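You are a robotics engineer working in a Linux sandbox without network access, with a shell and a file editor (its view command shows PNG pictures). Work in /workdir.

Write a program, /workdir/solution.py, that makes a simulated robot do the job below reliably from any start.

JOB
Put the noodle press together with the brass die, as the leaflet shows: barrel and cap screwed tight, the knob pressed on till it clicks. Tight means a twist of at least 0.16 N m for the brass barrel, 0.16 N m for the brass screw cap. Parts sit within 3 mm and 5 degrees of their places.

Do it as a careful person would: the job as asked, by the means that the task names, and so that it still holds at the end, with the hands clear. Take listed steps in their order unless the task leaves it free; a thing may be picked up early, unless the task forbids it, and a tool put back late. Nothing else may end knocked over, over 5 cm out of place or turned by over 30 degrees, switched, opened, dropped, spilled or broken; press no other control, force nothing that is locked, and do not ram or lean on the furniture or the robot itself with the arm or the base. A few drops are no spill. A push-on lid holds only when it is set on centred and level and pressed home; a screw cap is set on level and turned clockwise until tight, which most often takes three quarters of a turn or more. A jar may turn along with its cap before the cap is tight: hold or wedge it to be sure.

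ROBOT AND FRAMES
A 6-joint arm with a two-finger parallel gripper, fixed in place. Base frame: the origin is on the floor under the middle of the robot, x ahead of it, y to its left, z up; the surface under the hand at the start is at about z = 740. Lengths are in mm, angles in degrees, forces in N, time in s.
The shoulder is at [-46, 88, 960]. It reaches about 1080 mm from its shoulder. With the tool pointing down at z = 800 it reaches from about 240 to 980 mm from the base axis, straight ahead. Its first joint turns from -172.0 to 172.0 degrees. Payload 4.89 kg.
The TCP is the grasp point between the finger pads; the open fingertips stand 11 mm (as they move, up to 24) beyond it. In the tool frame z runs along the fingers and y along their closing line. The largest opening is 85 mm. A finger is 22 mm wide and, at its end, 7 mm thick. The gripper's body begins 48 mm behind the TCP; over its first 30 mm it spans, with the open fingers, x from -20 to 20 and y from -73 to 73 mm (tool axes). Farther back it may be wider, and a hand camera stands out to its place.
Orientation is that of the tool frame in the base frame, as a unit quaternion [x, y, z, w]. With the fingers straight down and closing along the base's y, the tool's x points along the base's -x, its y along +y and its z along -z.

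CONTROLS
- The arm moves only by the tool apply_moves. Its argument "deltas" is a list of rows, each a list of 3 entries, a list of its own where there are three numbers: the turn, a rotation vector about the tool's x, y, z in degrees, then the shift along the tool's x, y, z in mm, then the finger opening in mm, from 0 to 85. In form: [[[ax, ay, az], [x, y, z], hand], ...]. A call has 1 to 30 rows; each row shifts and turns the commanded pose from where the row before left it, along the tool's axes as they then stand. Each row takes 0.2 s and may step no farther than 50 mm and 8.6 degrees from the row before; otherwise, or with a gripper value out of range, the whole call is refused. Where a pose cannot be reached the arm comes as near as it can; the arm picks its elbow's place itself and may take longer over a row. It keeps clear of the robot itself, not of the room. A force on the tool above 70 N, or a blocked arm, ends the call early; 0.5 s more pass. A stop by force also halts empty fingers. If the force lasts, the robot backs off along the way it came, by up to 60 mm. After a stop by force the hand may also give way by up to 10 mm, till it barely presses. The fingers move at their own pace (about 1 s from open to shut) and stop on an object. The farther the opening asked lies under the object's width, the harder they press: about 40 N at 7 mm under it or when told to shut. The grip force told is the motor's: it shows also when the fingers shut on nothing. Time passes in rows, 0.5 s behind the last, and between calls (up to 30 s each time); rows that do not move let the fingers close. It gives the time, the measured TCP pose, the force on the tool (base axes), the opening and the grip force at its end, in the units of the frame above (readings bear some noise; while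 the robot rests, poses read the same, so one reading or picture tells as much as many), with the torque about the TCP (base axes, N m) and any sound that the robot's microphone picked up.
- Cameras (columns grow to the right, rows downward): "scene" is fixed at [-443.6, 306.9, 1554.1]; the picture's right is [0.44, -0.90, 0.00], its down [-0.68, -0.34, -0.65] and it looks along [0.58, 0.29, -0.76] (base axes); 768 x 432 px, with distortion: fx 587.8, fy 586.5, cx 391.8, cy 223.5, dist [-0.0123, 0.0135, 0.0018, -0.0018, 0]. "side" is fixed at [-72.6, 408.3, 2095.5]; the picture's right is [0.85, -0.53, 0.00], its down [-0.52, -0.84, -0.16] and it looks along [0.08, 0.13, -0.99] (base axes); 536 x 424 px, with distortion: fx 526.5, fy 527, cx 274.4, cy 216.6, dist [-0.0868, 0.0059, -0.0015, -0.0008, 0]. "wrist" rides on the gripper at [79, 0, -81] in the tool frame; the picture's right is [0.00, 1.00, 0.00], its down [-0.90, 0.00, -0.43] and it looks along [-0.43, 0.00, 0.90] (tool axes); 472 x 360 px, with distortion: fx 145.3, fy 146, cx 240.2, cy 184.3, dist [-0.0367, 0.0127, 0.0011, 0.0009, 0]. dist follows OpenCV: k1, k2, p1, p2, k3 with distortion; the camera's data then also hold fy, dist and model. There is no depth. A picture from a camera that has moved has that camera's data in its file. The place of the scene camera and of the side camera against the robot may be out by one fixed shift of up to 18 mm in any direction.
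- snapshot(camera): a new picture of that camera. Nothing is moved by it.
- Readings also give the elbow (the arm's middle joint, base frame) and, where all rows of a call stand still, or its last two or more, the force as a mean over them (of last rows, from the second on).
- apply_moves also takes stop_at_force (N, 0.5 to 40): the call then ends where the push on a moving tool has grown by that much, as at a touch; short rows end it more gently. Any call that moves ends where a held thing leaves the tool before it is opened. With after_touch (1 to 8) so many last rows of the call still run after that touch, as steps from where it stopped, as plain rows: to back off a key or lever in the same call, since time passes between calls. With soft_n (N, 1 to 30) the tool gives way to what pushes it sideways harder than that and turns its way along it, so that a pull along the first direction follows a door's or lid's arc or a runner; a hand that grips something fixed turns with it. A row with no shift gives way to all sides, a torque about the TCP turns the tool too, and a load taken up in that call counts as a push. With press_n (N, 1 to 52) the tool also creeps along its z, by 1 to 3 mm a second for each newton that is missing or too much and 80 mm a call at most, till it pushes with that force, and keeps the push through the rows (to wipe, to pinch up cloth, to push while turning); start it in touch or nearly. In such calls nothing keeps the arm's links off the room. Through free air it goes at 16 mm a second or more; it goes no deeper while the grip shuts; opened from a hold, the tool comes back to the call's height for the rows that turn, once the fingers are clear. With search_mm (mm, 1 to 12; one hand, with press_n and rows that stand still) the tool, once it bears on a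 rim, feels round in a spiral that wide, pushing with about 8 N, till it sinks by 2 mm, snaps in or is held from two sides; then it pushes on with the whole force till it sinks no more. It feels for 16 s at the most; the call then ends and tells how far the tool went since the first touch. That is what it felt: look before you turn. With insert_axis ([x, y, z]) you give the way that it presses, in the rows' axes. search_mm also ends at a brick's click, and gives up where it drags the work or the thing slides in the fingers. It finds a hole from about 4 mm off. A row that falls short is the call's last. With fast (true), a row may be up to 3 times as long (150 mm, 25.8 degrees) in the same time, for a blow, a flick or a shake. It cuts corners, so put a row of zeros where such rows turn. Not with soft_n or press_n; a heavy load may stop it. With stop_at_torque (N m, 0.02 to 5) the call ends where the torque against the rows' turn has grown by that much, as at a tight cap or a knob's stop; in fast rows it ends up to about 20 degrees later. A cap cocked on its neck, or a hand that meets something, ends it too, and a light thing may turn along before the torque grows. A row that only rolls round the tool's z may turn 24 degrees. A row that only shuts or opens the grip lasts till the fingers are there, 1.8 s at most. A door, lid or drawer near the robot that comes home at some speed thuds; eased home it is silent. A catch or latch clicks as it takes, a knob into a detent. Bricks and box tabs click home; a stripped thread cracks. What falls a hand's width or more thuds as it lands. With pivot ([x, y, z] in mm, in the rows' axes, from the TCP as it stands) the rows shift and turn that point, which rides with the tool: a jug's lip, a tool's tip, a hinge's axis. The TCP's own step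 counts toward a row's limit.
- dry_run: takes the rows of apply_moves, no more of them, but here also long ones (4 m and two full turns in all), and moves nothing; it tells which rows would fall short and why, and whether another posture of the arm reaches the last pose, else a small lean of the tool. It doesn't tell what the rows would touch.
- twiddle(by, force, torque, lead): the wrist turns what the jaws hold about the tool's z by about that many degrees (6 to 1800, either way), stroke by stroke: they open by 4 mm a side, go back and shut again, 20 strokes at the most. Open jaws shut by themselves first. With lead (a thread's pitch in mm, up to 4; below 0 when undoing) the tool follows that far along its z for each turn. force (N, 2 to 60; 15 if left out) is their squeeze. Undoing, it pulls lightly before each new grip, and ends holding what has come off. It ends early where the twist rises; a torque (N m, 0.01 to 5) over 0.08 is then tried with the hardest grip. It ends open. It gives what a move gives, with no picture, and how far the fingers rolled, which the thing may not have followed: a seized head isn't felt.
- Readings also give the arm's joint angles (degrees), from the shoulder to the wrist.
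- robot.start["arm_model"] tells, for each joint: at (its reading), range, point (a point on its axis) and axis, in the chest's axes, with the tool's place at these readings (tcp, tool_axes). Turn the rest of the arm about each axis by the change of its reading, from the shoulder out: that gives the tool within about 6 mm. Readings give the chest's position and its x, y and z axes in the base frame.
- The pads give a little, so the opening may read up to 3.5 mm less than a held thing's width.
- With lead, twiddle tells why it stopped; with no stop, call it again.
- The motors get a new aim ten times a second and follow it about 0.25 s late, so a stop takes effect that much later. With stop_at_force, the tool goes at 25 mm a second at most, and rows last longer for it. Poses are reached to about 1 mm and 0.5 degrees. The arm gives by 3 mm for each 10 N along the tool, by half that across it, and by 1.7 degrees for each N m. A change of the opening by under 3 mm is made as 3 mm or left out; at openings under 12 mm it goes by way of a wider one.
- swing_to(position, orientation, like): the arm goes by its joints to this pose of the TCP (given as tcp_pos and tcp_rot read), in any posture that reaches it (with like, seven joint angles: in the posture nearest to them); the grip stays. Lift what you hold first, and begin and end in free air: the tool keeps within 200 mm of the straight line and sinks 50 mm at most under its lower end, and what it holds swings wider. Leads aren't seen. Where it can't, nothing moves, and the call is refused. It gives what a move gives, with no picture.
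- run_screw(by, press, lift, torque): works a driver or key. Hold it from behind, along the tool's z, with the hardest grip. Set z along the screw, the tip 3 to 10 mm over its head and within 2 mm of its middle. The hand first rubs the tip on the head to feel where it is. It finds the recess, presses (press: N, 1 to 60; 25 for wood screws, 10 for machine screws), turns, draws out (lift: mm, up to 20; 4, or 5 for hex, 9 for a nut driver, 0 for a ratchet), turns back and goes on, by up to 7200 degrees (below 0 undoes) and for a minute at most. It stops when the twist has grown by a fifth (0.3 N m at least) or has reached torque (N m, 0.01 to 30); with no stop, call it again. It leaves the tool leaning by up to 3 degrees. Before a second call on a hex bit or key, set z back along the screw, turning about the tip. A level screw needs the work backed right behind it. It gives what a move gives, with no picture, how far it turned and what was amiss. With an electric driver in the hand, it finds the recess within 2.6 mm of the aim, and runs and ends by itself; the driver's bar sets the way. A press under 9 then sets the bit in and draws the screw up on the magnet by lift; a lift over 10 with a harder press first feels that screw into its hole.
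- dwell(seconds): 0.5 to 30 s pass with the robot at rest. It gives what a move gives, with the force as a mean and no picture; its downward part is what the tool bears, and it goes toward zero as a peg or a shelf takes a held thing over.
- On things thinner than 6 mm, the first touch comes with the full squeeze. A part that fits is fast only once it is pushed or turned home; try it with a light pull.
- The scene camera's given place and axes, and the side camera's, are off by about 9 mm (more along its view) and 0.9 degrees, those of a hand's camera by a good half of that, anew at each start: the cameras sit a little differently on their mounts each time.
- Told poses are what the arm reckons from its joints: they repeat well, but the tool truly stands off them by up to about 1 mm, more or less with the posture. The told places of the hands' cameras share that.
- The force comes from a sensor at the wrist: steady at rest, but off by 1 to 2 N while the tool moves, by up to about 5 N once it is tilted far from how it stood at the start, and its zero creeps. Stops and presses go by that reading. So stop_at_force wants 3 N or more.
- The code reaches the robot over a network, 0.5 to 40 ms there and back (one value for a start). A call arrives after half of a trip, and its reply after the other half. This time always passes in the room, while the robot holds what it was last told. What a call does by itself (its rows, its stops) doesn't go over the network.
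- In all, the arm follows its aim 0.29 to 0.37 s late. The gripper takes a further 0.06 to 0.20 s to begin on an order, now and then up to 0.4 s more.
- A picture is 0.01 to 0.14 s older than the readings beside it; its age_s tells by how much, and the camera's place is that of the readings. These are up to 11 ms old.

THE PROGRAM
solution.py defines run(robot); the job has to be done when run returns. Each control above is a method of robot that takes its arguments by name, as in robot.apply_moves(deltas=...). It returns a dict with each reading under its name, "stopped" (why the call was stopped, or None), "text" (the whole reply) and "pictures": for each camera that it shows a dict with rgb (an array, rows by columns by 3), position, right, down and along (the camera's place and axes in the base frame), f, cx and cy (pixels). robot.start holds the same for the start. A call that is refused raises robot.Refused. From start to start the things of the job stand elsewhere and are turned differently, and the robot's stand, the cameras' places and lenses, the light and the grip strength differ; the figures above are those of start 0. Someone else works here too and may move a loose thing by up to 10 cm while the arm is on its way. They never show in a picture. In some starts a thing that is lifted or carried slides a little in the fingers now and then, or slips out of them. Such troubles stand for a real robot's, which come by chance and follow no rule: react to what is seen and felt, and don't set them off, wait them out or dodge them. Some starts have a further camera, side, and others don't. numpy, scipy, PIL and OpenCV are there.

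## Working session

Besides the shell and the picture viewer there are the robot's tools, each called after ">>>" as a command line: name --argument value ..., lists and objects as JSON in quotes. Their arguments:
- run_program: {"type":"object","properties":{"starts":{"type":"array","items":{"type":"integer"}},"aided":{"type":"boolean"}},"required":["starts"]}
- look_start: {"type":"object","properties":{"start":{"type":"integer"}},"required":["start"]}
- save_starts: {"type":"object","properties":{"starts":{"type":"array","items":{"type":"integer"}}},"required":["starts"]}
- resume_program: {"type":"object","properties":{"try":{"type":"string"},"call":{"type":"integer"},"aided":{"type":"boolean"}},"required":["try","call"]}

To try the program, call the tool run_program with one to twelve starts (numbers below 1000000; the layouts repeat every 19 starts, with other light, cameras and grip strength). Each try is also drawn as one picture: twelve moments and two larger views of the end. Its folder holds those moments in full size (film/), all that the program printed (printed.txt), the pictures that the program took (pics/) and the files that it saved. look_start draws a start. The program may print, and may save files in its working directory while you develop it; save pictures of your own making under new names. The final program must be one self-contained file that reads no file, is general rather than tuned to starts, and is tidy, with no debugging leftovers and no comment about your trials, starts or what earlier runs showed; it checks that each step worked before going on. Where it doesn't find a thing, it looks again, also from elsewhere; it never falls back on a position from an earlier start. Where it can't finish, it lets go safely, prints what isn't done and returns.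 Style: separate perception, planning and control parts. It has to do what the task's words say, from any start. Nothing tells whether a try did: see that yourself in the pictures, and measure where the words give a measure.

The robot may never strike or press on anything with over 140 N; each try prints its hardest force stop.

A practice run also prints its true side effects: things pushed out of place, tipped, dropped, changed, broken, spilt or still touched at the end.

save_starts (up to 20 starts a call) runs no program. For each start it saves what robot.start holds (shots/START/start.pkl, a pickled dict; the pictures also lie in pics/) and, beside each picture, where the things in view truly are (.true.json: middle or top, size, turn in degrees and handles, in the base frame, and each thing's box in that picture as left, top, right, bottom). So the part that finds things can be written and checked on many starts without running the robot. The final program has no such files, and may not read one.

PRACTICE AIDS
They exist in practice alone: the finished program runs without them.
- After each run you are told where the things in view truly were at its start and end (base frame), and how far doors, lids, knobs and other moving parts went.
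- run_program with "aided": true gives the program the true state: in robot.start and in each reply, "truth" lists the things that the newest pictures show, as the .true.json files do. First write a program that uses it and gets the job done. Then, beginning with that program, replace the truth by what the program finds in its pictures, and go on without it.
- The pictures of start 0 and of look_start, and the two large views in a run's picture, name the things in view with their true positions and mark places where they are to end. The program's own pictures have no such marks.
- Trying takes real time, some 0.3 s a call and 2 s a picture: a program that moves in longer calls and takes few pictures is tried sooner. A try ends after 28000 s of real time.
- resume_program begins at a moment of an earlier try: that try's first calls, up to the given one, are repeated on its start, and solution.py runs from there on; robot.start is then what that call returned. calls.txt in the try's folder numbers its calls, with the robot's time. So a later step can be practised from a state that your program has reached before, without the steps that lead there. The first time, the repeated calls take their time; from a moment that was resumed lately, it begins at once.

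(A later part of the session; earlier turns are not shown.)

View /workdir/v/leaf.png

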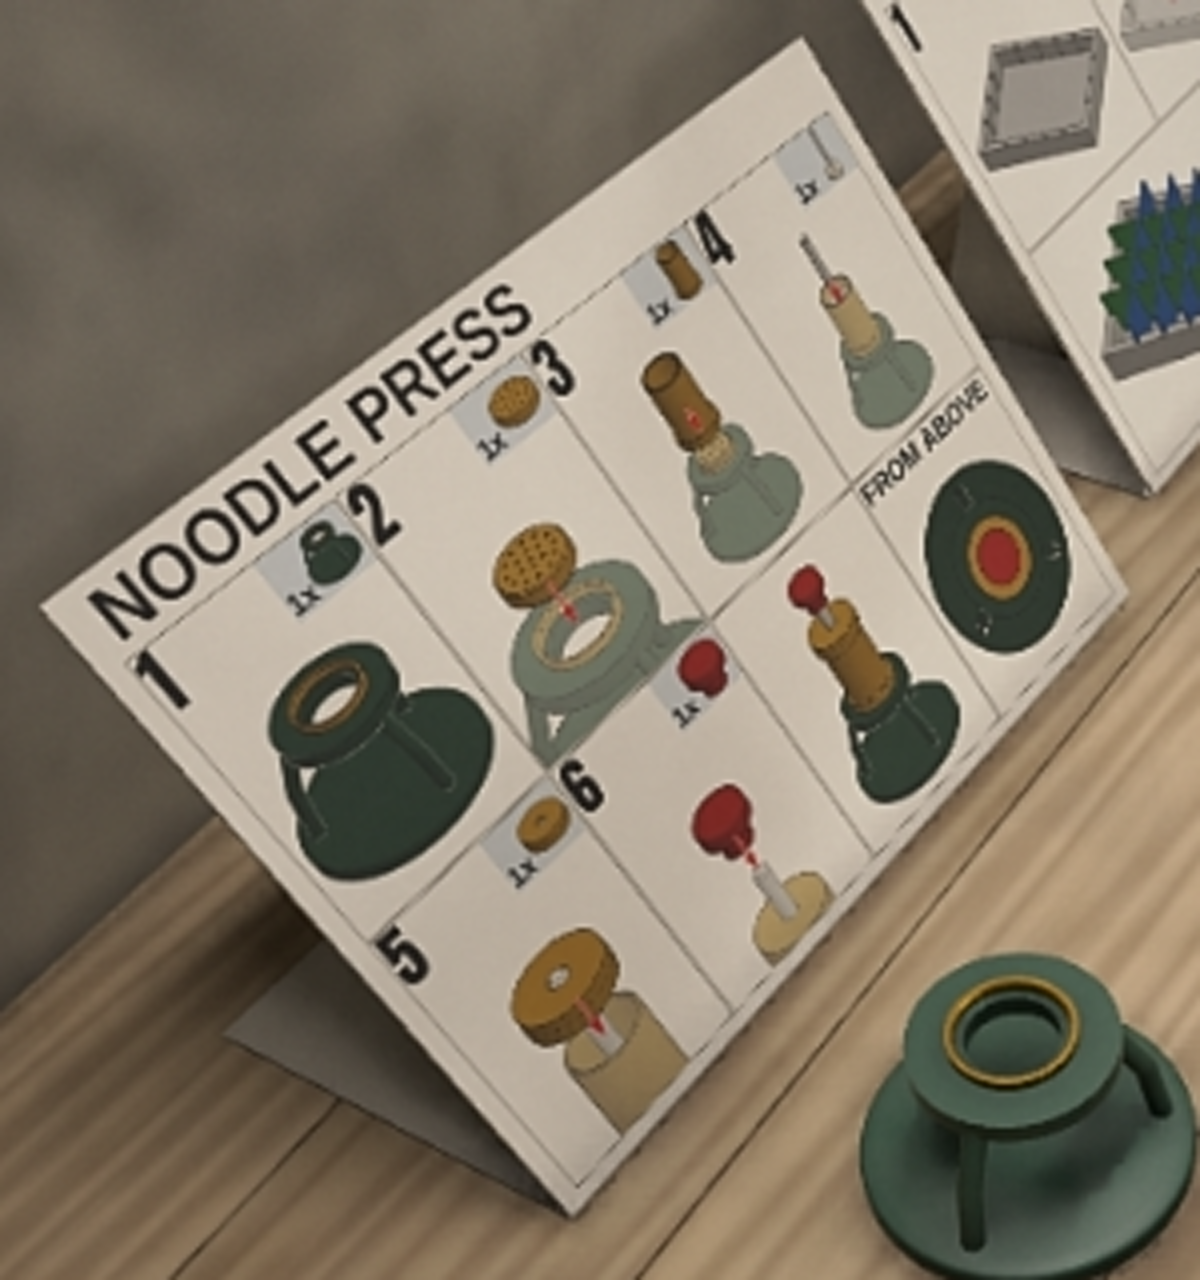

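View /workdir/v/sc0.png

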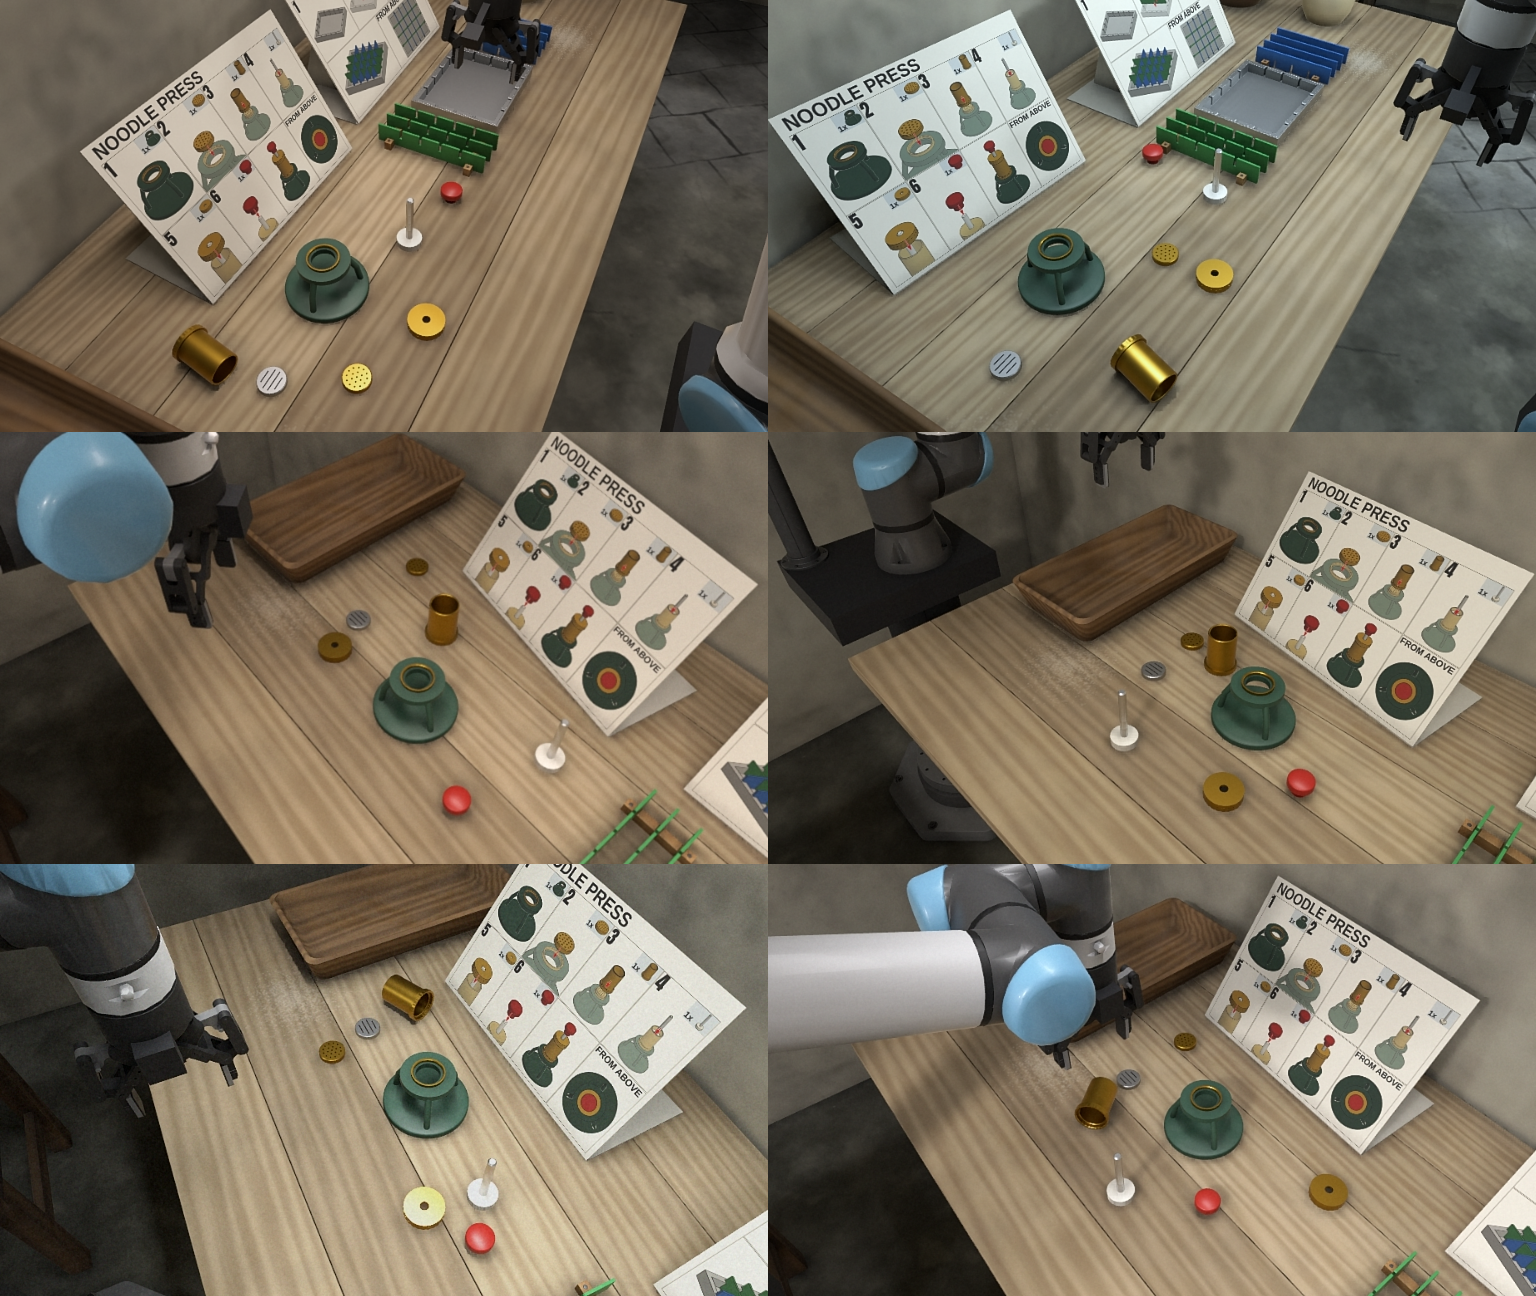

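View /workdir/v/sc6.png

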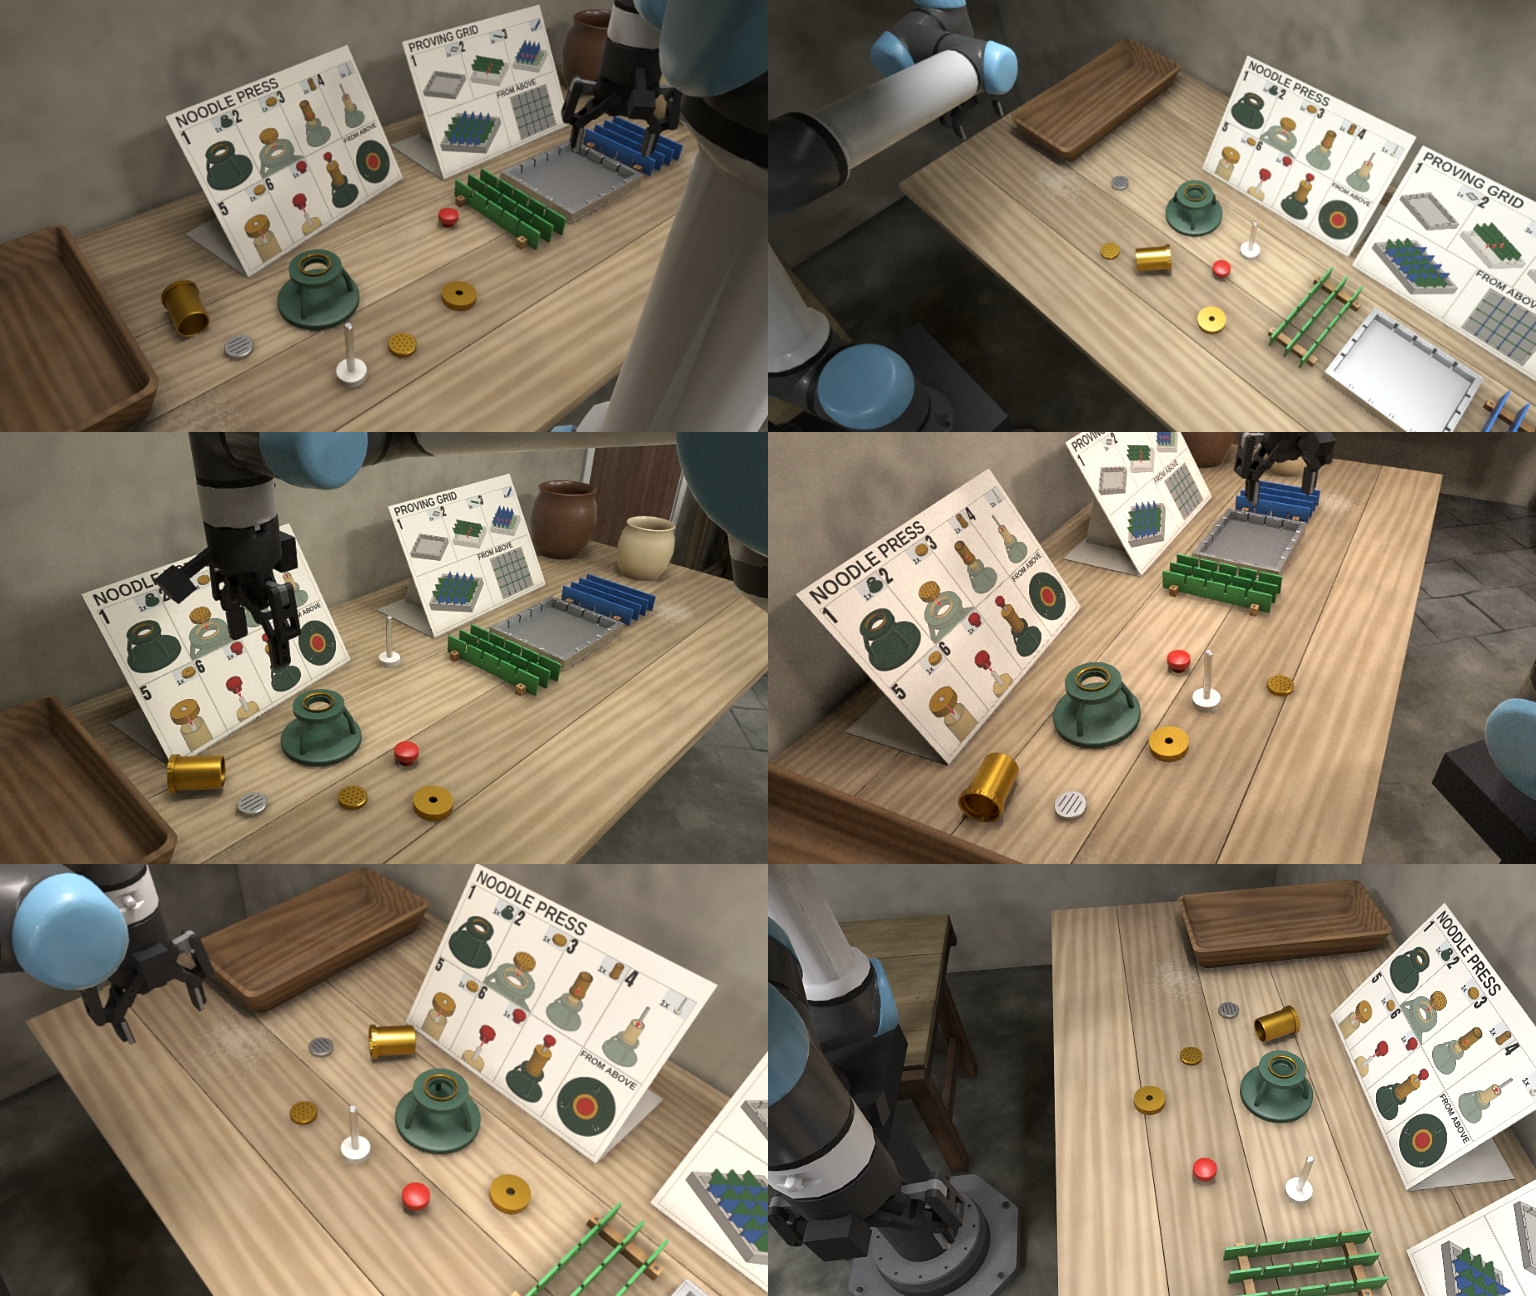

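View /workdir/v/sc12.png

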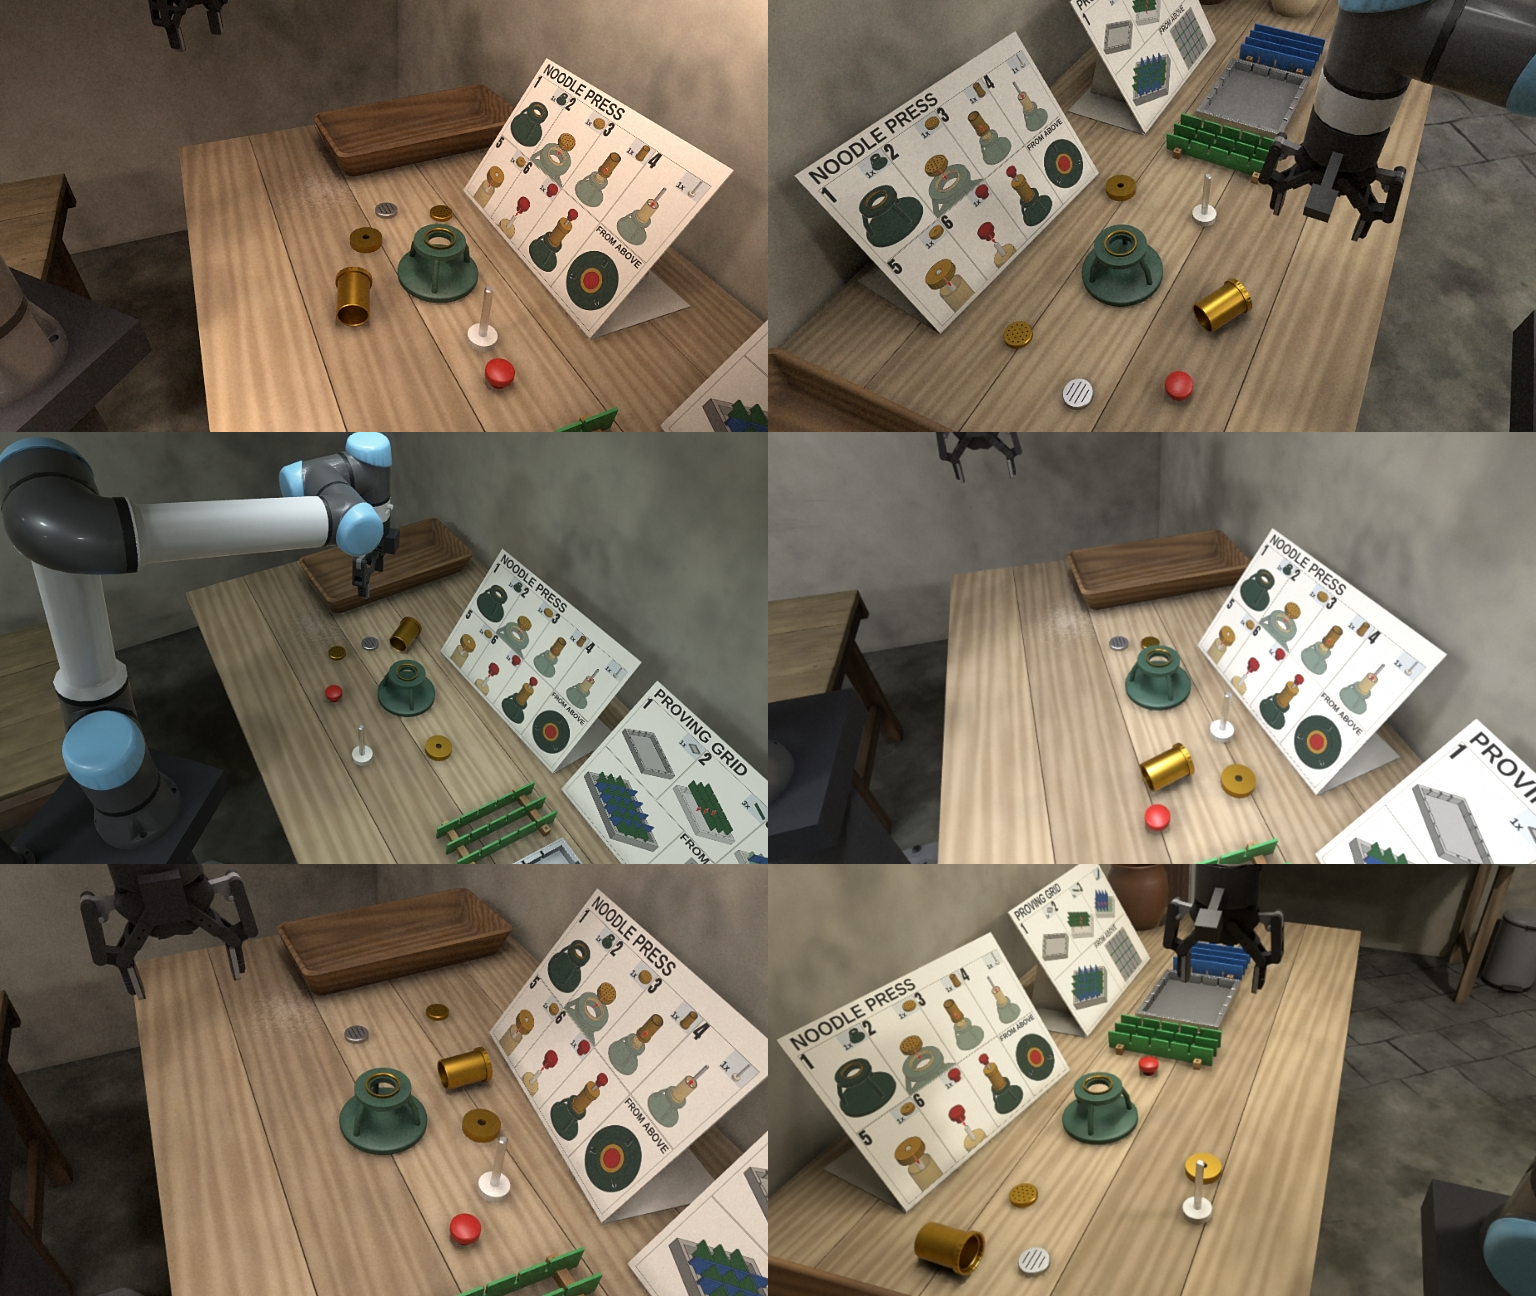

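>>> look_start --start 18

```text
t: 0.0
tcp_pos: [540.4, 56.7, 1101.3]
tcp_rot: [0.001, 1.0, 0.0, 0.001]
ft_force: [0.0, 0.0, 0.0]
torque: [0.0, 0.0, 0.0]
opening: 85.2
grip_force: 0.0
joint angles: [-9.3, -3.5, 0.0, 99.5, 96.1, 90.0, -9.3]
elbow: [35.9, 11.0, 1384.0]
chest position: [0.0, 0.0, 959.8]
chest axes: [[1.0, -0.0004, 0.0], [0.0004, 1.0, 0.0], [0.0, 0.0, 1.0]]
pictures: runs/002_start18/pics/000_scene.png, runs/002_start18/pics/000_wrist.png, runs/002_start18/pics/000_side.png
```

View /workdir/runs/002_start18/pics/000_scene.png

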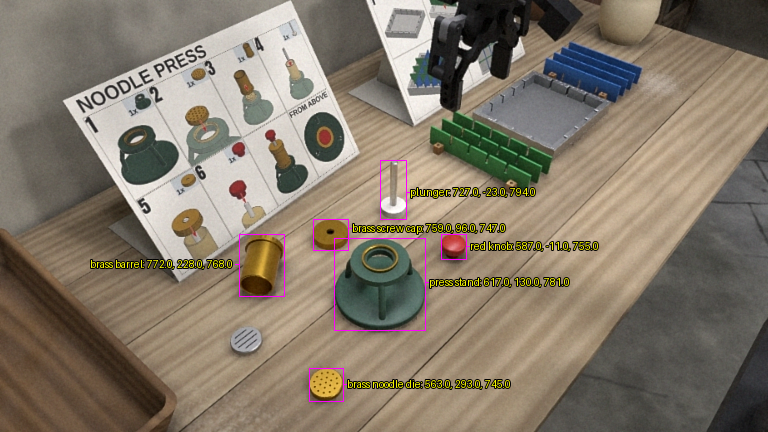

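```bash
cd /workdir; ls -R runs; python3 - <<'E'
import cv2,numpy as np
ims=[cv2.imread(f'shots/{i}/pics/000_wrist.png') for i in (1,5,8,13,17,18)]
cv2.imwrite('v/w.png',np.vstack([np.hstack(ims[:3]),np.hstack(ims[3:])]))
E
```

```text
runs:
002_start18

runs/002_start18:
pics

runs/002_start18/pics:
000_scene.json
000_scene.png
000_side.json
000_side.png
000_wrist.json
000_wrist.png
```

View /workdir/v/w.png

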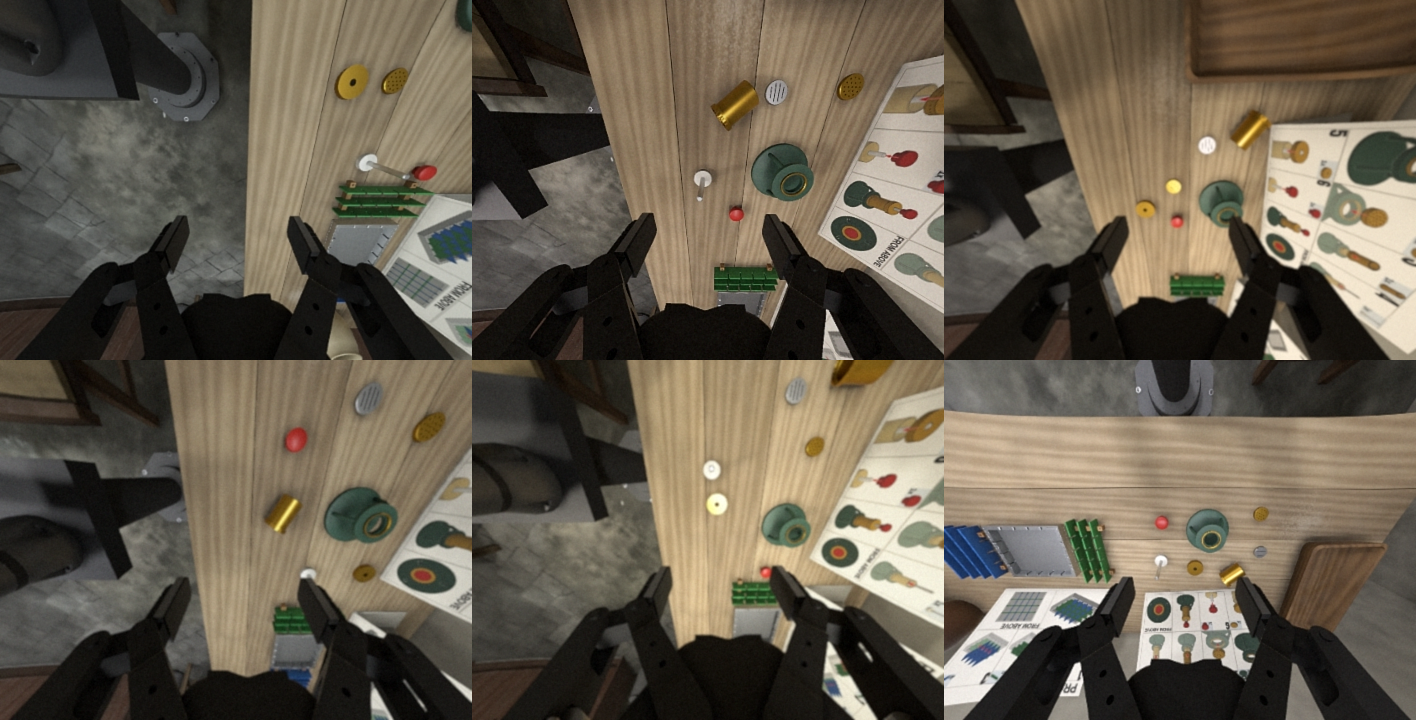

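```bash
mkdir -p /workdir/dev && cd /workdir/dev && cat > xlib.py <<'E'
import numpy as np, cv2, pickle, time
from scipy.spatial.transform import Rotation as Rot
def down(yaw):
    """tool x points along heading yaw"""
    c,s=np.cos(np.radians(yaw)),np.sin(np.radians(yaw))
    return np.array([[c,s,0],[s,-c,0],[0,0,-1.0]])
class A:
    def __init__(s,robot):
        s.r=robot; s.last=robot.start; s.hand=min(85,robot.start['opening']); s.n=0
        s.truth={}; s.upd(robot.start)
    def upd(s,r,tag=None):
        if 'tcp_pos' in r:
            s.last=r; s.p=np.array(r['tcp_pos'],float); s.R=Rot.from_quat(r['tcp_rot']).as_matrix()
        t=r.get('truth')
        if t:
            if isinstance(t,dict):
                for v in t.values():
                    if isinstance(v,dict) and 'things' in v:
                        for x in v['things']: s.truth[x['name']]=x
                    elif isinstance(v,list):
                        for x in v: s.truth[x['name']]=x
            else:
                for x in t: s.truth[x['name']]=x
        if tag: print('--',tag,'|',r['text'].replace('\n',' | '),list(r.get('pictures',{})))
        return r
    def rows(s,p,R,hand,step=50,ang=8.4):
        p0,R0=s.p,s.R
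        rv=Rot.from_matrix(R0.T@R).as_rotvec()
        n=max(1,int(np.ceil(max(np.linalg.norm(p-p0)/(step*.99),np.degrees(np.linalg.norm(rv))/ang))))
        out=[];Rc=R0
        for i in range(n):
            out.append([np.degrees(rv/n).tolist(),(Rc.T@(p-p0)/n).tolist(),float(hand)])
            Rc=Rc@Rot.from_rotvec(rv/n).as_matrix()
        return out
    def go(s,p=None,R=None,hand=None,step=50,tag=None,still=0,**k):
        p=s.p if p is None else np.array(p,float); R=s.R if R is None else R
        if hand is not None: s.hand=hand
        rows=s.rows(p,R,s.hand,step)+[[[0,0,0],[0,0,0],float(s.hand)]]*still
        while rows:
            r=s.upd(s.r.apply_moves(deltas=rows[:30],**k),tag); rows=rows[30:]
            if r['stopped']: break
        return r
    def grip(s,o,tag=None):
        s.hand=o
        return s.upd(s.r.apply_moves(deltas=[[[0,0,0],[0,0,0],float(o)]]),tag)
    def snap(s,cam='wrist',name=None):
        r=s.r.snapshot(camera=cam); s.upd(r)
        s.n+=1
        pickle.dump(dict(pic=r['pictures'][cam],p=s.p,R=s.R,truth=dict(s.truth),opening=s.last['opening']),open(f'{s.n:02d}_{name or cam}.pkl','wb'))
        return r
    def T(s,n): return np.array(s.truth[n]['centre'],float)
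E
cat > x1.py <<'E'
def run(robot):
    print(robot.start.keys()); print(robot.start.get('truth'))
    a=A(robot)
    st=a.T('press stand'); print(st)
    r=a.go([st[0],st[1]-60,1000],down(180),tag='go'); print(r.keys())
    r=a.snap(name='ov'); print(r.keys(), r['text'])
    for yaw,z in ((180,880),(270,880),(360,880),(270,930),(180,850)):
        a.go([st[0],st[1],z],down(yaw),tag=f'st{yaw}')
        a.snap(name=f'st{yaw}_{z}')
    a.go([st[0],st[1],950],down(180))
    for n,z in (('brass noodle die',790),('brass screw cap',790),('plunger',880),('red knob',810),('brass barrel',840)):
        c=a.T(n)
        a.go([c[0],c[1],950]); a.go([c[0],c[1],z],tag=n); a.snap(name=n.split()[-1]); a.go([c[0],c[1],950])
    a.go([200,470,950]);
    for o in (85,70,58,44,30,10,0):
        a.go([200,470,775],down(180)); a.grip(o,tag=f'open{o}')
        a.go([200,470,745],step=1.1,stop_at_force=4,tag=f'touch{o}')
        a.upd(robot.dwell(seconds=0.5),'dwell')
    a.go([200,470,950])
E
cat xlib.py x1.py > ../solution.py
```

```text
(no output)
```

>>> run_program --starts '[0]' --aided true

```text
start 0: the program ran to its end; ended at 92 s after 63 calls; force stops 0; side effects: none; picture: runs/003_start0/film.png
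truly, at the start (base frame, mm): press stand middle [8.0, 659.0, 781.0], turned 98.0 degrees; brass noodle die middle [-111.0, 538.0, 745.0], turned 77.0 degrees; plunger middle [154.0, 582.0, 794.0], turned 55.0 degrees; brass barrel middle [-186.0, 743.0, 768.0], turned -98.0 degrees; brass screw cap middle [18.0, 487.0, 747.0], turned 57.0 degrees; red knob middle [282.0, 558.0, 755.0], turned -11.0 degrees; long green strip middle [368.0, 640.0, 764.0], turned 90.0 degrees; long green strip middle [404.0, 640.0, 764.0], turned 90.0 degrees; long green strip middle [440.0, 640.0, 764.0], turned 90.0 degrees; slotted pan middle [600.0, 640.0, 754.0], turned 0.0 degrees; noodle press leaflet middle [112.0, 891.0, 873.0], turned -2.0 degrees
truly, at the end (base frame, mm): press stand middle [8.0, 659.0, 781.0], turned 98.0 degrees; brass noodle die middle [-111.0, 538.0, 745.0], turned 77.0 degrees; plunger middle [154.0, 582.0, 794.0], turned 55.0 degrees; brass barrel middle [-186.0, 743.0, 768.0], turned -98.0 degrees; brass screw cap middle [18.0, 487.0, 747.0], turned 57.0 degrees; red knob middle [282.0, 558.0, 755.0], turned -11.0 degrees; long green strip middle [368.0, 640.0, 764.0], turned 90.0 degrees; long green strip middle [404.0, 640.0, 764.0], turned 90.0 degrees; long green strip middle [440.0, 640.0, 764.0], turned 90.0 degrees; noodle press leaflet middle [112.0, 891.0, 873.0], turned -2.0 degrees
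1.0]] []
-- touch10 | t: 83.8 | tcp_pos: [199.8, 470.1, 764.4] | tcp_rot: [-0.003, 1.0, -0.001, 0.002] | ft_force: [1.2, 0.2, 0.6] | torque: [-0.04, 0.15, 0.01] | opening: 10.3 | grip_force: 0.1 | joint angles: [57.7, 24.6, 0.0, 125.6, 150.2, 90.2, 57.3] | elbow: [149.2, 152.8, 1346.0] | joints allow a turn about the tool's z of: [110.0, -230.0] | chest position: [0.0, 0.1, 960.0] | chest axes: [[1.0, 0.0, 0.0], [0.0, 1.0, 0.0], [0.0, 0.0, 1.0]] | stopped in row 12: the force on the tool changed by as much as was asked; the commanded pose now lies on the row's line, as far along as the tool got []
-- dwell | t: 84.9 | tcp_pos: [199.8, 470.1, 764.4] | tcp_rot: [-0.003, 1.0, -0.001, 0.002] | ft_force: [1.4, 0.0, 0.6] | mean force: [1.18, 0.04, 0.61] | torque: [0.0, 0.18, 0.0] | opening: 10.3 | grip_force: 0.0 | joint angles: [57.7, 24.6, 0.0, 125.6, 150.2, 90.2, 57.3] | elbow: [149.2, 152.8, 1346.0] | chest position: [0.0, 0.1, 960.0] | chest axes: [[1.0, 0.0, 0.0], [0.0, 1.0, 0.0], [0.0, 0.0, 1.0]] []
-- open0 | t: 86.8 | tcp_pos: [199.6, 470.0, 774.9] | tcp_rot: [0.001, 1.0, -0.003, -0.002] | ft_force: [1.3, 0.6, -0.3] | mean force: [1.23, 0.41, -0.36] | torque: [-0.08, 0.17, -0.01] | opening: 0.0 | grip_force: 29.0 | joint angles: [57.5, 23.1, 0.0, 125.1, 147.9, 90.0, 57.6] | elbow: [143.9, 144.8, 1351.2] | joints allow a turn about the tool's z of: [110.0, -230.0] | chest position: [0.0, 0.1, 960.0] | chest axes: [[1.0, 0.0, 0.0], [0.0, 1.0, 0.0], [0.0, 0.0, 1.0]] []
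-- touch0 | t: 90.0 | tcp_pos: [199.8, 469.9, 764.2] | tcp_rot: [0.001, 1.0, -0.003, -0.002] | ft_force: [1.2, 0.0, 0.6] | torque: [0.01, 0.13, 0.0] | opening: 0.0 | grip_force: 29.5 | joint angles: [57.6, 24.7, 0.0, 125.4, 149.6, 90.0, 57.7] | elbow: [149.1, 152.8, 1346.0] | joints allow a turn about the tool's z of: [110.0, -230.0] | chest position: [0.0, 0.1, 960.0] | chest axes: [[1.0, 0.0, 0.0], [0.0, 1.0, 0.0], [0.0, 0.0, 1.0]] | stopped in row 13: the force on the tool changed by as much as was asked; the commanded pose now lies on the row's line, as far along as the tool got []
-- dwell | t: 91.0 | tcp_pos: [199.8, 469.9, 764.2] | tcp_rot: [0.001, 1.0, -0.003, -0.002] | ft_force: [1.3, 0.1, 0.4] | mean force: [1.28, 0.24, 0.57] | torque: [-0.01, 0.16, 0.0] | opening: 0.0 | grip_force: 29.2 | joint angles: [57.6, 24.6, 0.0, 125.4, 149.6, 90.0, 57.7] | elbow: [149.1, 152.8, 1346.0] | chest position: [0.0, 0.1, 960.0] | chest axes: [[1.0, 0.0, 0.0], [0.0, 1.0, 0.0], [0.0, 0.0, 1.0]] []
```

```bash
cd /workdir/runs/003_start0; ls . pics; head -c 2500 printed.txt; echo; grep -E '^-- ' printed.txt | awk -F'|' '{print $1,$2,$3,$4,$5,$7,$8}' | cut -c1-200; head -5 calls.txt | cut -c1-300
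```

```text
.:
01_ov.pkl
02_st180_880.pkl
03_st270_880.pkl
04_st360_880.pkl
05_st270_930.pkl
06_st180_850.pkl
07_die.pkl
08_cap.pkl
09_plunger.pkl
10_knob.pkl
11_barrel.pkl
calls.txt
film
film.png
pics
printed.txt
solution.py

pics:
000_scene.json
000_scene.png
000_side.json
000_side.png
000_wrist.json
000_wrist.png
002_wrist.json
002_wrist.png
004_wrist.json
004_wrist.png
007_wrist.json
007_wrist.png
009_wrist.json
009_wrist.png
012_wrist.json
012_wrist.png
014_wrist.json
014_wrist.png
019_wrist.json
019_wrist.png
024_wrist.json
024_wrist.png
028_wrist.json
028_wrist.png
033_wrist.json
033_wrist.png
038_wrist.json
038_wrist.png
dict_keys(['stopped', 'text', 't', 'tcp_pos', 'tcp_rot', 'ft_force', 'torque', 'opening', 'grip_force', 'joint angles', 'elbow', 'chest position', 'chest axes', 'truth', 'pictures', 'arm_model'])
[{'name': 'press stand', 'centre': [8.0, 659.0, 781.0], 'size': [136.0, 136.0, 83.0], 'yaw': 98.0, 'tilt': 0, 'foot_top_z': [740.0, 823.0]}, {'name': 'brass noodle die', 'centre': [-111.0, 538.0, 745.0], 'size': [44.0, 44.0, 10.0], 'yaw': 77.0, 'tilt': 0, 'foot_top_z': [740.0, 750.0]}, {'name': 'plunger', 'centre': [154.0, 582.0, 794.0], 'size': [44.0, 44.0, 108.0], 'yaw': 55.0, 'tilt': 0, 'foot_top_z': [740.0, 848.0]}, {'name': 'brass barrel', 'centre': [-186.0, 743.0, 768.0], 'size': [58.0, 58.0, 75.0], 'yaw': -98.0, 'tilt': 93, 'foot_top_z': [736.0, 799.0]}, {'name': 'brass screw cap', 'centre': [18.0, 487.0, 747.0], 'size': [58.0, 58.0, 14.0], 'yaw': 57.0, 'tilt': 0, 'foot_top_z': [740.0, 754.0]}, {'name': 'red knob', 'centre': [282.0, 558.0, 755.0], 'size': [40.0, 40.0, 30.0], 'yaw': -11.0, 'tilt': 0, 'foot_top_z': [740.0, 770.0]}, {'name': 'long green strip', 'centre': [368.0, 640.0, 764.0], 'size': [225.0, 4.0, 40.0], 'yaw': 90.0, 'tilt': 0, 'foot_top_z':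 [744.0, 784.0]}, {'name': 'long green strip', 'centre': [404.0, 640.0, 764.0], 'size': [225.0, 4.0, 40.0], 'yaw': 90.0, 'tilt': 0, 'foot_top_z': [744.0, 784.0]}, {'name': 'long green strip', 'centre': [440.0, 640.0, 764.0], 'size': [225.0, 4.0, 40.0], 'yaw': 90.0, 'tilt': 0, 'foot_top_z': [744.0, 784.0]}, {'name': 'slotted pan', 'centre': [600.0, 640.0, 754.0], 'size': [234.0, 192.0, 28.0], 'yaw': 0.0, 'tilt': 0, 'foot_top_z': [740.0, 768.0]}, {'name': 'noodle press leaflet', 'centre': [112.0, 891.0, 873.0], 'size': [420.0, 193.0, 265.0], 'yaw': -2.0, 'tilt': 0, 'foot_top_z': [740.0, 1005.0]}]
[  8. 659. 781.]
-- go | t: 2.2 | tcp_pos: [7.8, 599.3, 999.2] | tcp_rot: [0.0, 1.0, 0.0, 0.001] | ft_force: [0.9, 0.0, 0.1] | torque: [0.0, 0.12, -0.01] | opening: 85.2 | grip_force: 0.1 | joint angles: [82.1, 15.8, 0.0, 93.2, 109.0, 90.1, 82.1] | elbow: [69.1, 115.9, 1369.0] | joints allow a turn about the tool's z of: [90.0, -250.0] | chest position: [0.0, 0.1, 960.0] | chest axes: [[1.0, 0.0001, 0.0], [-0.0001, 1.0, 0.0], [0.0, 0.0, 1.0]] []
dict_keys(['stopped', 'text', 't', 'tcp_pos', 'tcp_rot', 'ft_force', 'torque', 'opening', 'grip_force', 'joint angles', 'elbow', "joints allow a turn about the tool's z of", 'chest position', 'chest axes', 'truth', 'pictures'])
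dict_keys(['stopped', 'text', 'taken', 'truth', 
-- go   t: 2.2   tcp_pos: [7.8, 599.3, 999.2]   tcp_rot: [0.0, 1.0, 0.0, 0.001]   ft_force: [0.9, 0.0, 0.1]   opening: 85.2   grip_force: 0.1 
-- st180   t: 3.5   tcp_pos: [8.1, 658.8, 880.1]   tcp_rot: [0.0, 1.0, -0.001, 0.0]   ft_force: [0.5, 0.2, 0.2]   opening: 85.2   grip_force: 0.0 
-- st270   t: 6.4   tcp_pos: [8.2, 658.8, 880.1]   tcp_rot: [0.707, -0.707, -0.001, 0.001]   ft_force: [1.1, 0.5, -0.1]   opening: 85.2   grip_force: 0.1 
-- st360   t: 9.3   tcp_pos: [8.0, 658.8, 880.1]   tcp_rot: [1.0, -0.002, 0.0, 0.002]   ft_force: [0.9, -0.2, 0.5]   opening: 85.2   grip_force: 0.1 
-- st270   t: 12.2   tcp_pos: [7.9, 658.6, 929.8]   tcp_rot: [0.709, -0.705, -0.001, -0.002]   ft_force: [0.8, -0.2, -0.1]   opening: 85.2   grip_force: 0.1 
-- st180   t: 15.1   tcp_pos: [8.3, 659.2, 849.3]   tcp_rot: [0.001, 1.0, 0.004, 0.0]   ft_force: [0.4, 0.5, 0.3]   opening: 85.2   grip_force: 0.0 
-- brass noodle die   t: 19.4   tcp_pos: [-111.3, 538.5, 790.4]   tcp_rot: [0.001, 1.0, -0.003, -0.001]   ft_force: [1.0, 0.8, 0.2]   opening: 85.2   grip_force: 0.0 
-- brass screw cap   t: 23.6   tcp_pos: [18.9, 487.2, 790.2]   tcp_rot: [0.001, 1.0, -0.002, -0.002]   ft_force: [0.9, 0.3, 0.0]   opening: 85.2   grip_force: 0.1 
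-- plunger   t: 27.7   tcp_pos: [154.2, 582.4, 879.5]   tcp_rot: [0.001, 1.0, -0.003, -0.002]   ft_force: [1.6, 0.1, 0.3]   opening: 85.2   grip_force: 0.1 
-- red knob   t: 31.4   tcp_pos: [282.5, 558.9, 810.6]   tcp_rot: [0.001, 1.0, -0.003, -0.002]   ft_force: [1.3, 0.3, 0.6]   opening: 85.2   grip_force: 0.1 
-- brass barrel   t: 38.7   tcp_pos: [-186.6, 742.4, 839.2]   tcp_rot: [0.001, 1.0, -0.002, -0.002]   ft_force: [0.9, 0.8, 0.2]   opening: 85.2   grip_force: 0.1 
-- open85   t: 45.0   tcp_pos: [201.1, 470.9, 775.0]   tcp_rot: [0.001, 1.0, -0.002, 0.002]   ft_force: [1.3, 0.6, 0.7]   torque: [-0.09, 0.18, 0.01]   opening: 85.2 
-- touch85   t: 50.7   tcp_pos: [201.6, 470.4, 750.8]   tcp_rot: [0.001, 1.0, -0.002, 0.002]   ft_force: [0.9, 0.1, 1.7]   opening: 85.2   grip_force: 0.1 
-- dwell   t: 51.7   tcp_pos: [201.6, 470.4, 750.9]   tcp_rot: [0.001, 1.0, -0.002, 0.002]   ft_force: [1.4, 0.3, 1.1]   torque: [-0.06, 0.19, -0.01]   opening: 85.2 
-- open70   t: 53.7   tcp_pos: [199.8, 469.7, 774.8]   tcp_rot: [-0.003, 1.0, -0.001, 0.002]   ft_force: [0.8, 0.3, -0.1]   torque: [-0.04, 0.1, -0.03]   opening: 70.3 
-- touch70   t: 58.2   tcp_pos: [199.6, 469.7, 756.3]   tcp_rot: [-0.003, 1.0, -0.001, 0.002]   ft_force: [0.8, 0.0, 1.2]   opening: 70.3   grip_force: 0.0 
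-- dwell   t: 59.2   tcp_pos: [199.6, 469.7, 756.3]   tcp_rot: [-0.003, 1.0, -0.001, 0.002]   ft_force: [1.1, 0.1, 1.0]   torque: [-0.02, 0.13, 0.0]   opening: 70.3 
-- open58   t: 61.1   tcp_pos: [200.5, 470.3, 775.1]   tcp_rot: [0.001, 1.0, 0.004, 0.0]   ft_force: [0.9, 0.7, 0.0]   torque: [-0.09, 0.11, -0.01]   opening: 58.3 
-- touch58   t: 65.1   tcp_pos: [200.5, 470.3, 759.5]   tcp_rot: [0.001, 1.0, 0.003, 0.0]   ft_force: [1.0, 0.0, 0.9]   opening: 58.3   grip_force: 0.2 
-- dwell   t: 66.1   tcp_pos: [200.5, 470.3, 759.6]   tcp_rot: [0.001, 1.0, 0.003, 0.0]   ft_force: [1.3, 0.1, 0.4]   torque: [-0.05, 0.15, -0.02]   opening: 58.3 
-- open44   t: 68.2   tcp_pos: [199.5, 469.7, 774.5]   tcp_rot: [0.001, 1.0, -0.003, -0.002]   ft_force: [0.9, 0.2, -0.3]   torque: [-0.04, 0.12, -0.02]   opening: 44.4 
-- touch44   t: 71.6   tcp_pos: [199.5, 470.1, 762.1]   tcp_rot: [0.001, 1.0, -0.003, -0.002]   ft_force: [0.4, 0.0, 0.9]   opening: 44.4   grip_force: 0.0 
-- dwell   t: 72.6   tcp_pos: [199.5, 470.1, 762.1]   tcp_rot: [0.001, 1.0, -0.003, -0.002]   ft_force: [0.6, -0.2, 0.4]   torque: [0.04, 0.1, -0.01]   opening: 44.4 
-- open30   t: 74.7   tcp_pos: [200.5, 470.1, 774.6]   tcp_rot: [0.001, 1.0, 0.003, 0.0]   ft_force: [1.0, 0.0, -0.5]   torque: [0.01, 0.13, -0.01]   opening: 30.4 
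-- touch30   t: 77.8   tcp_pos: [200.4, 470.3, 763.7]   tcp_rot: [0.001, 1.0, 0.003, 0.0]   ft_force: [1.1, 0.0, 1.2]   opening: 30.4   grip_force: 0.1 
-- dwell   t: 78.8   tcp_pos: [200.4, 470.3, 763.7]   tcp_rot: [0.001, 1.0, 0.004, 0.0]   ft_force: [1.0, -0.3, 0.6]   torque: [0.05, 0.13, -0.01]   opening: 30.4 
-- open10   t: 80.9   tcp_pos: [199.4, 469.8, 775.3]   tcp_rot: [-0.003, 1.0, -0.001, 0.002]   ft_force: [1.0, 0.3, -0.1]   torque: [-0.04, 0.13, -0.02]   opening: 10.3 
-- touch10   t: 83.8   tcp_pos: [199.8, 470.1, 764.4]   tcp_rot: [-0.003, 1.0, -0.001, 0.002]   ft_force: [1.2, 0.2, 0.6]   opening: 10.3   grip_force: 0.1 
-- dwell   t: 84.9   tcp_pos: [199.8, 470.1, 764.4]   tcp_rot: [-0.003, 1.0, -0.001, 0.002]   ft_force: [1.4, 0.0, 0.6]   torque: [0.0, 0.18, 0.0]   opening: 10.3 
-- open0   t: 86.8   tcp_pos: [199.6, 470.0, 774.9]   tcp_rot: [0.001, 1.0, -0.003, -0.002]   ft_force: [1.3, 0.6, -0.3]   torque: [-0.08, 0.17, -0.01]   opening: 0.0 
-- touch0   t: 90.0   tcp_pos: [199.8, 469.9, 764.2]   tcp_rot: [0.001, 1.0, -0.003, -0.002]   ft_force: [1.2, 0.0, 0.6]   opening: 0.0   grip_force: 29.5 
-- dwell   t: 91.0   tcp_pos: [199.8, 469.9, 764.2]   tcp_rot: [0.001, 1.0, -0.003, -0.002]   ft_force: [1.3, 0.1, 0.4]   torque: [-0.01, 0.16, 0.0]   opening: 0.0 
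1 2.2 s apply_moves
2 2.3 s snapshot
3 3.5 s apply_moves
4 3.6 s snapshot
5 6.4 s apply_moves
```

```bash
cd /workdir; cat > dev/mont.py <<'E'
import sys,cv2,numpy as np,pickle
def load(f):
    if f.endswith('.pkl'):
        d=pickle.load(open(f,'rb')); return np.ascontiguousarray(d['pic']['rgb'][:,:,::-1])
    return cv2.imread(f)
def mont(ims,cols,out):
    h=max(i.shape[0] for i in ims); w=max(i.shape[1] for i in ims)
    ims=[cv2.copyMakeBorder(i,0,h-i.shape[0],0,w-i.shape[1],0) for i in ims]
    while len(ims)%cols: ims.append(np.zeros_like(ims[0]))
    cv2.imwrite(out,np.vstack([np.hstack(ims[k:k+cols]) for k in range(0,len(ims),cols)]))
if __name__=='__main__':
    out,cols,sc,crop=sys.argv[1],int(sys.argv[2]),float(sys.argv[3]),sys.argv[4]
    ims=[]
    for f in sys.argv[5:]:
        i=load(f)
        if crop!='-':
            l,t,r,b=map(int,crop.split(',')); i=i[t:b,l:r]
        i=cv2.resize(i,None,fx=sc,fy=sc,interpolation=cv2.INTER_CUBIC if sc>1 else cv2.INTER_AREA)
        cv2.putText(i,f.split('/')[-1][:20],(2,12),0,.45,(255,255,0),1)
        ims.append(i)
    mont(ims,cols,out)
E
python3 dev/mont.py v/a.png 3 2.5 140,80,340,260 runs/003_start0/{02,03,04,06,07,08,09,10,11}*.pkl; grep -A3 "dict_keys(\['stopped', 'text', 'taken'" runs/003_start0/printed.txt | cut -c1-600 | head -3
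```

```text
dict_keys(['stopped', 'text', 'taken', 'truth', 'pictures']) taken
-- st180 | t: 3.5 | tcp_pos: [8.1, 658.8, 880.1] | tcp_rot: [0.0, 1.0, -0.001, 0.0] | ft_force: [0.5, 0.2, 0.2] | torque: [0.0, 0.06, 0.0] | opening: 85.2 | grip_force: 0.0 | joint angles: [82.8, 30.2, 0.0, 91.4, 121.4, 90.1, 82.8] | elbow: [80.1, 212.9, 1327.0] | joints allow a turn about the tool's z of: [90.0, -250.0] | chest position: [0.0, 0.1, 960.0] | chest axes: [[1.0, 0.0, 0.0], [0.0, 1.0, 0.0], [0.0, 0.0, 1.0]] []
-- st270 | t: 6.4 | tcp_pos: [8.2, 658.8, 880.1] | tcp_rot: [0.707, -0.707, -0.001, 0.001] | ft_force: [1.1, 0.5, -0.1] | torque: [-0.07, 0.14, 0.01] | opening: 85.2 | grip_force: 0.1 | joint angles: [82.8, 30.1, 0.0, 91.5, 121.7, 89.9, -7.2] | elbow: [79.9, 212.0, 1328.0] | joints allow a turn about the tool's z of: [180.0, -160.0] | chest position: [0.0, 0.1, 960.0] | chest axes: [[1.0, 0.0, 0.0], [0.0, 1.0, 0.0], [0.0, 0.0, 1.0]] []
```

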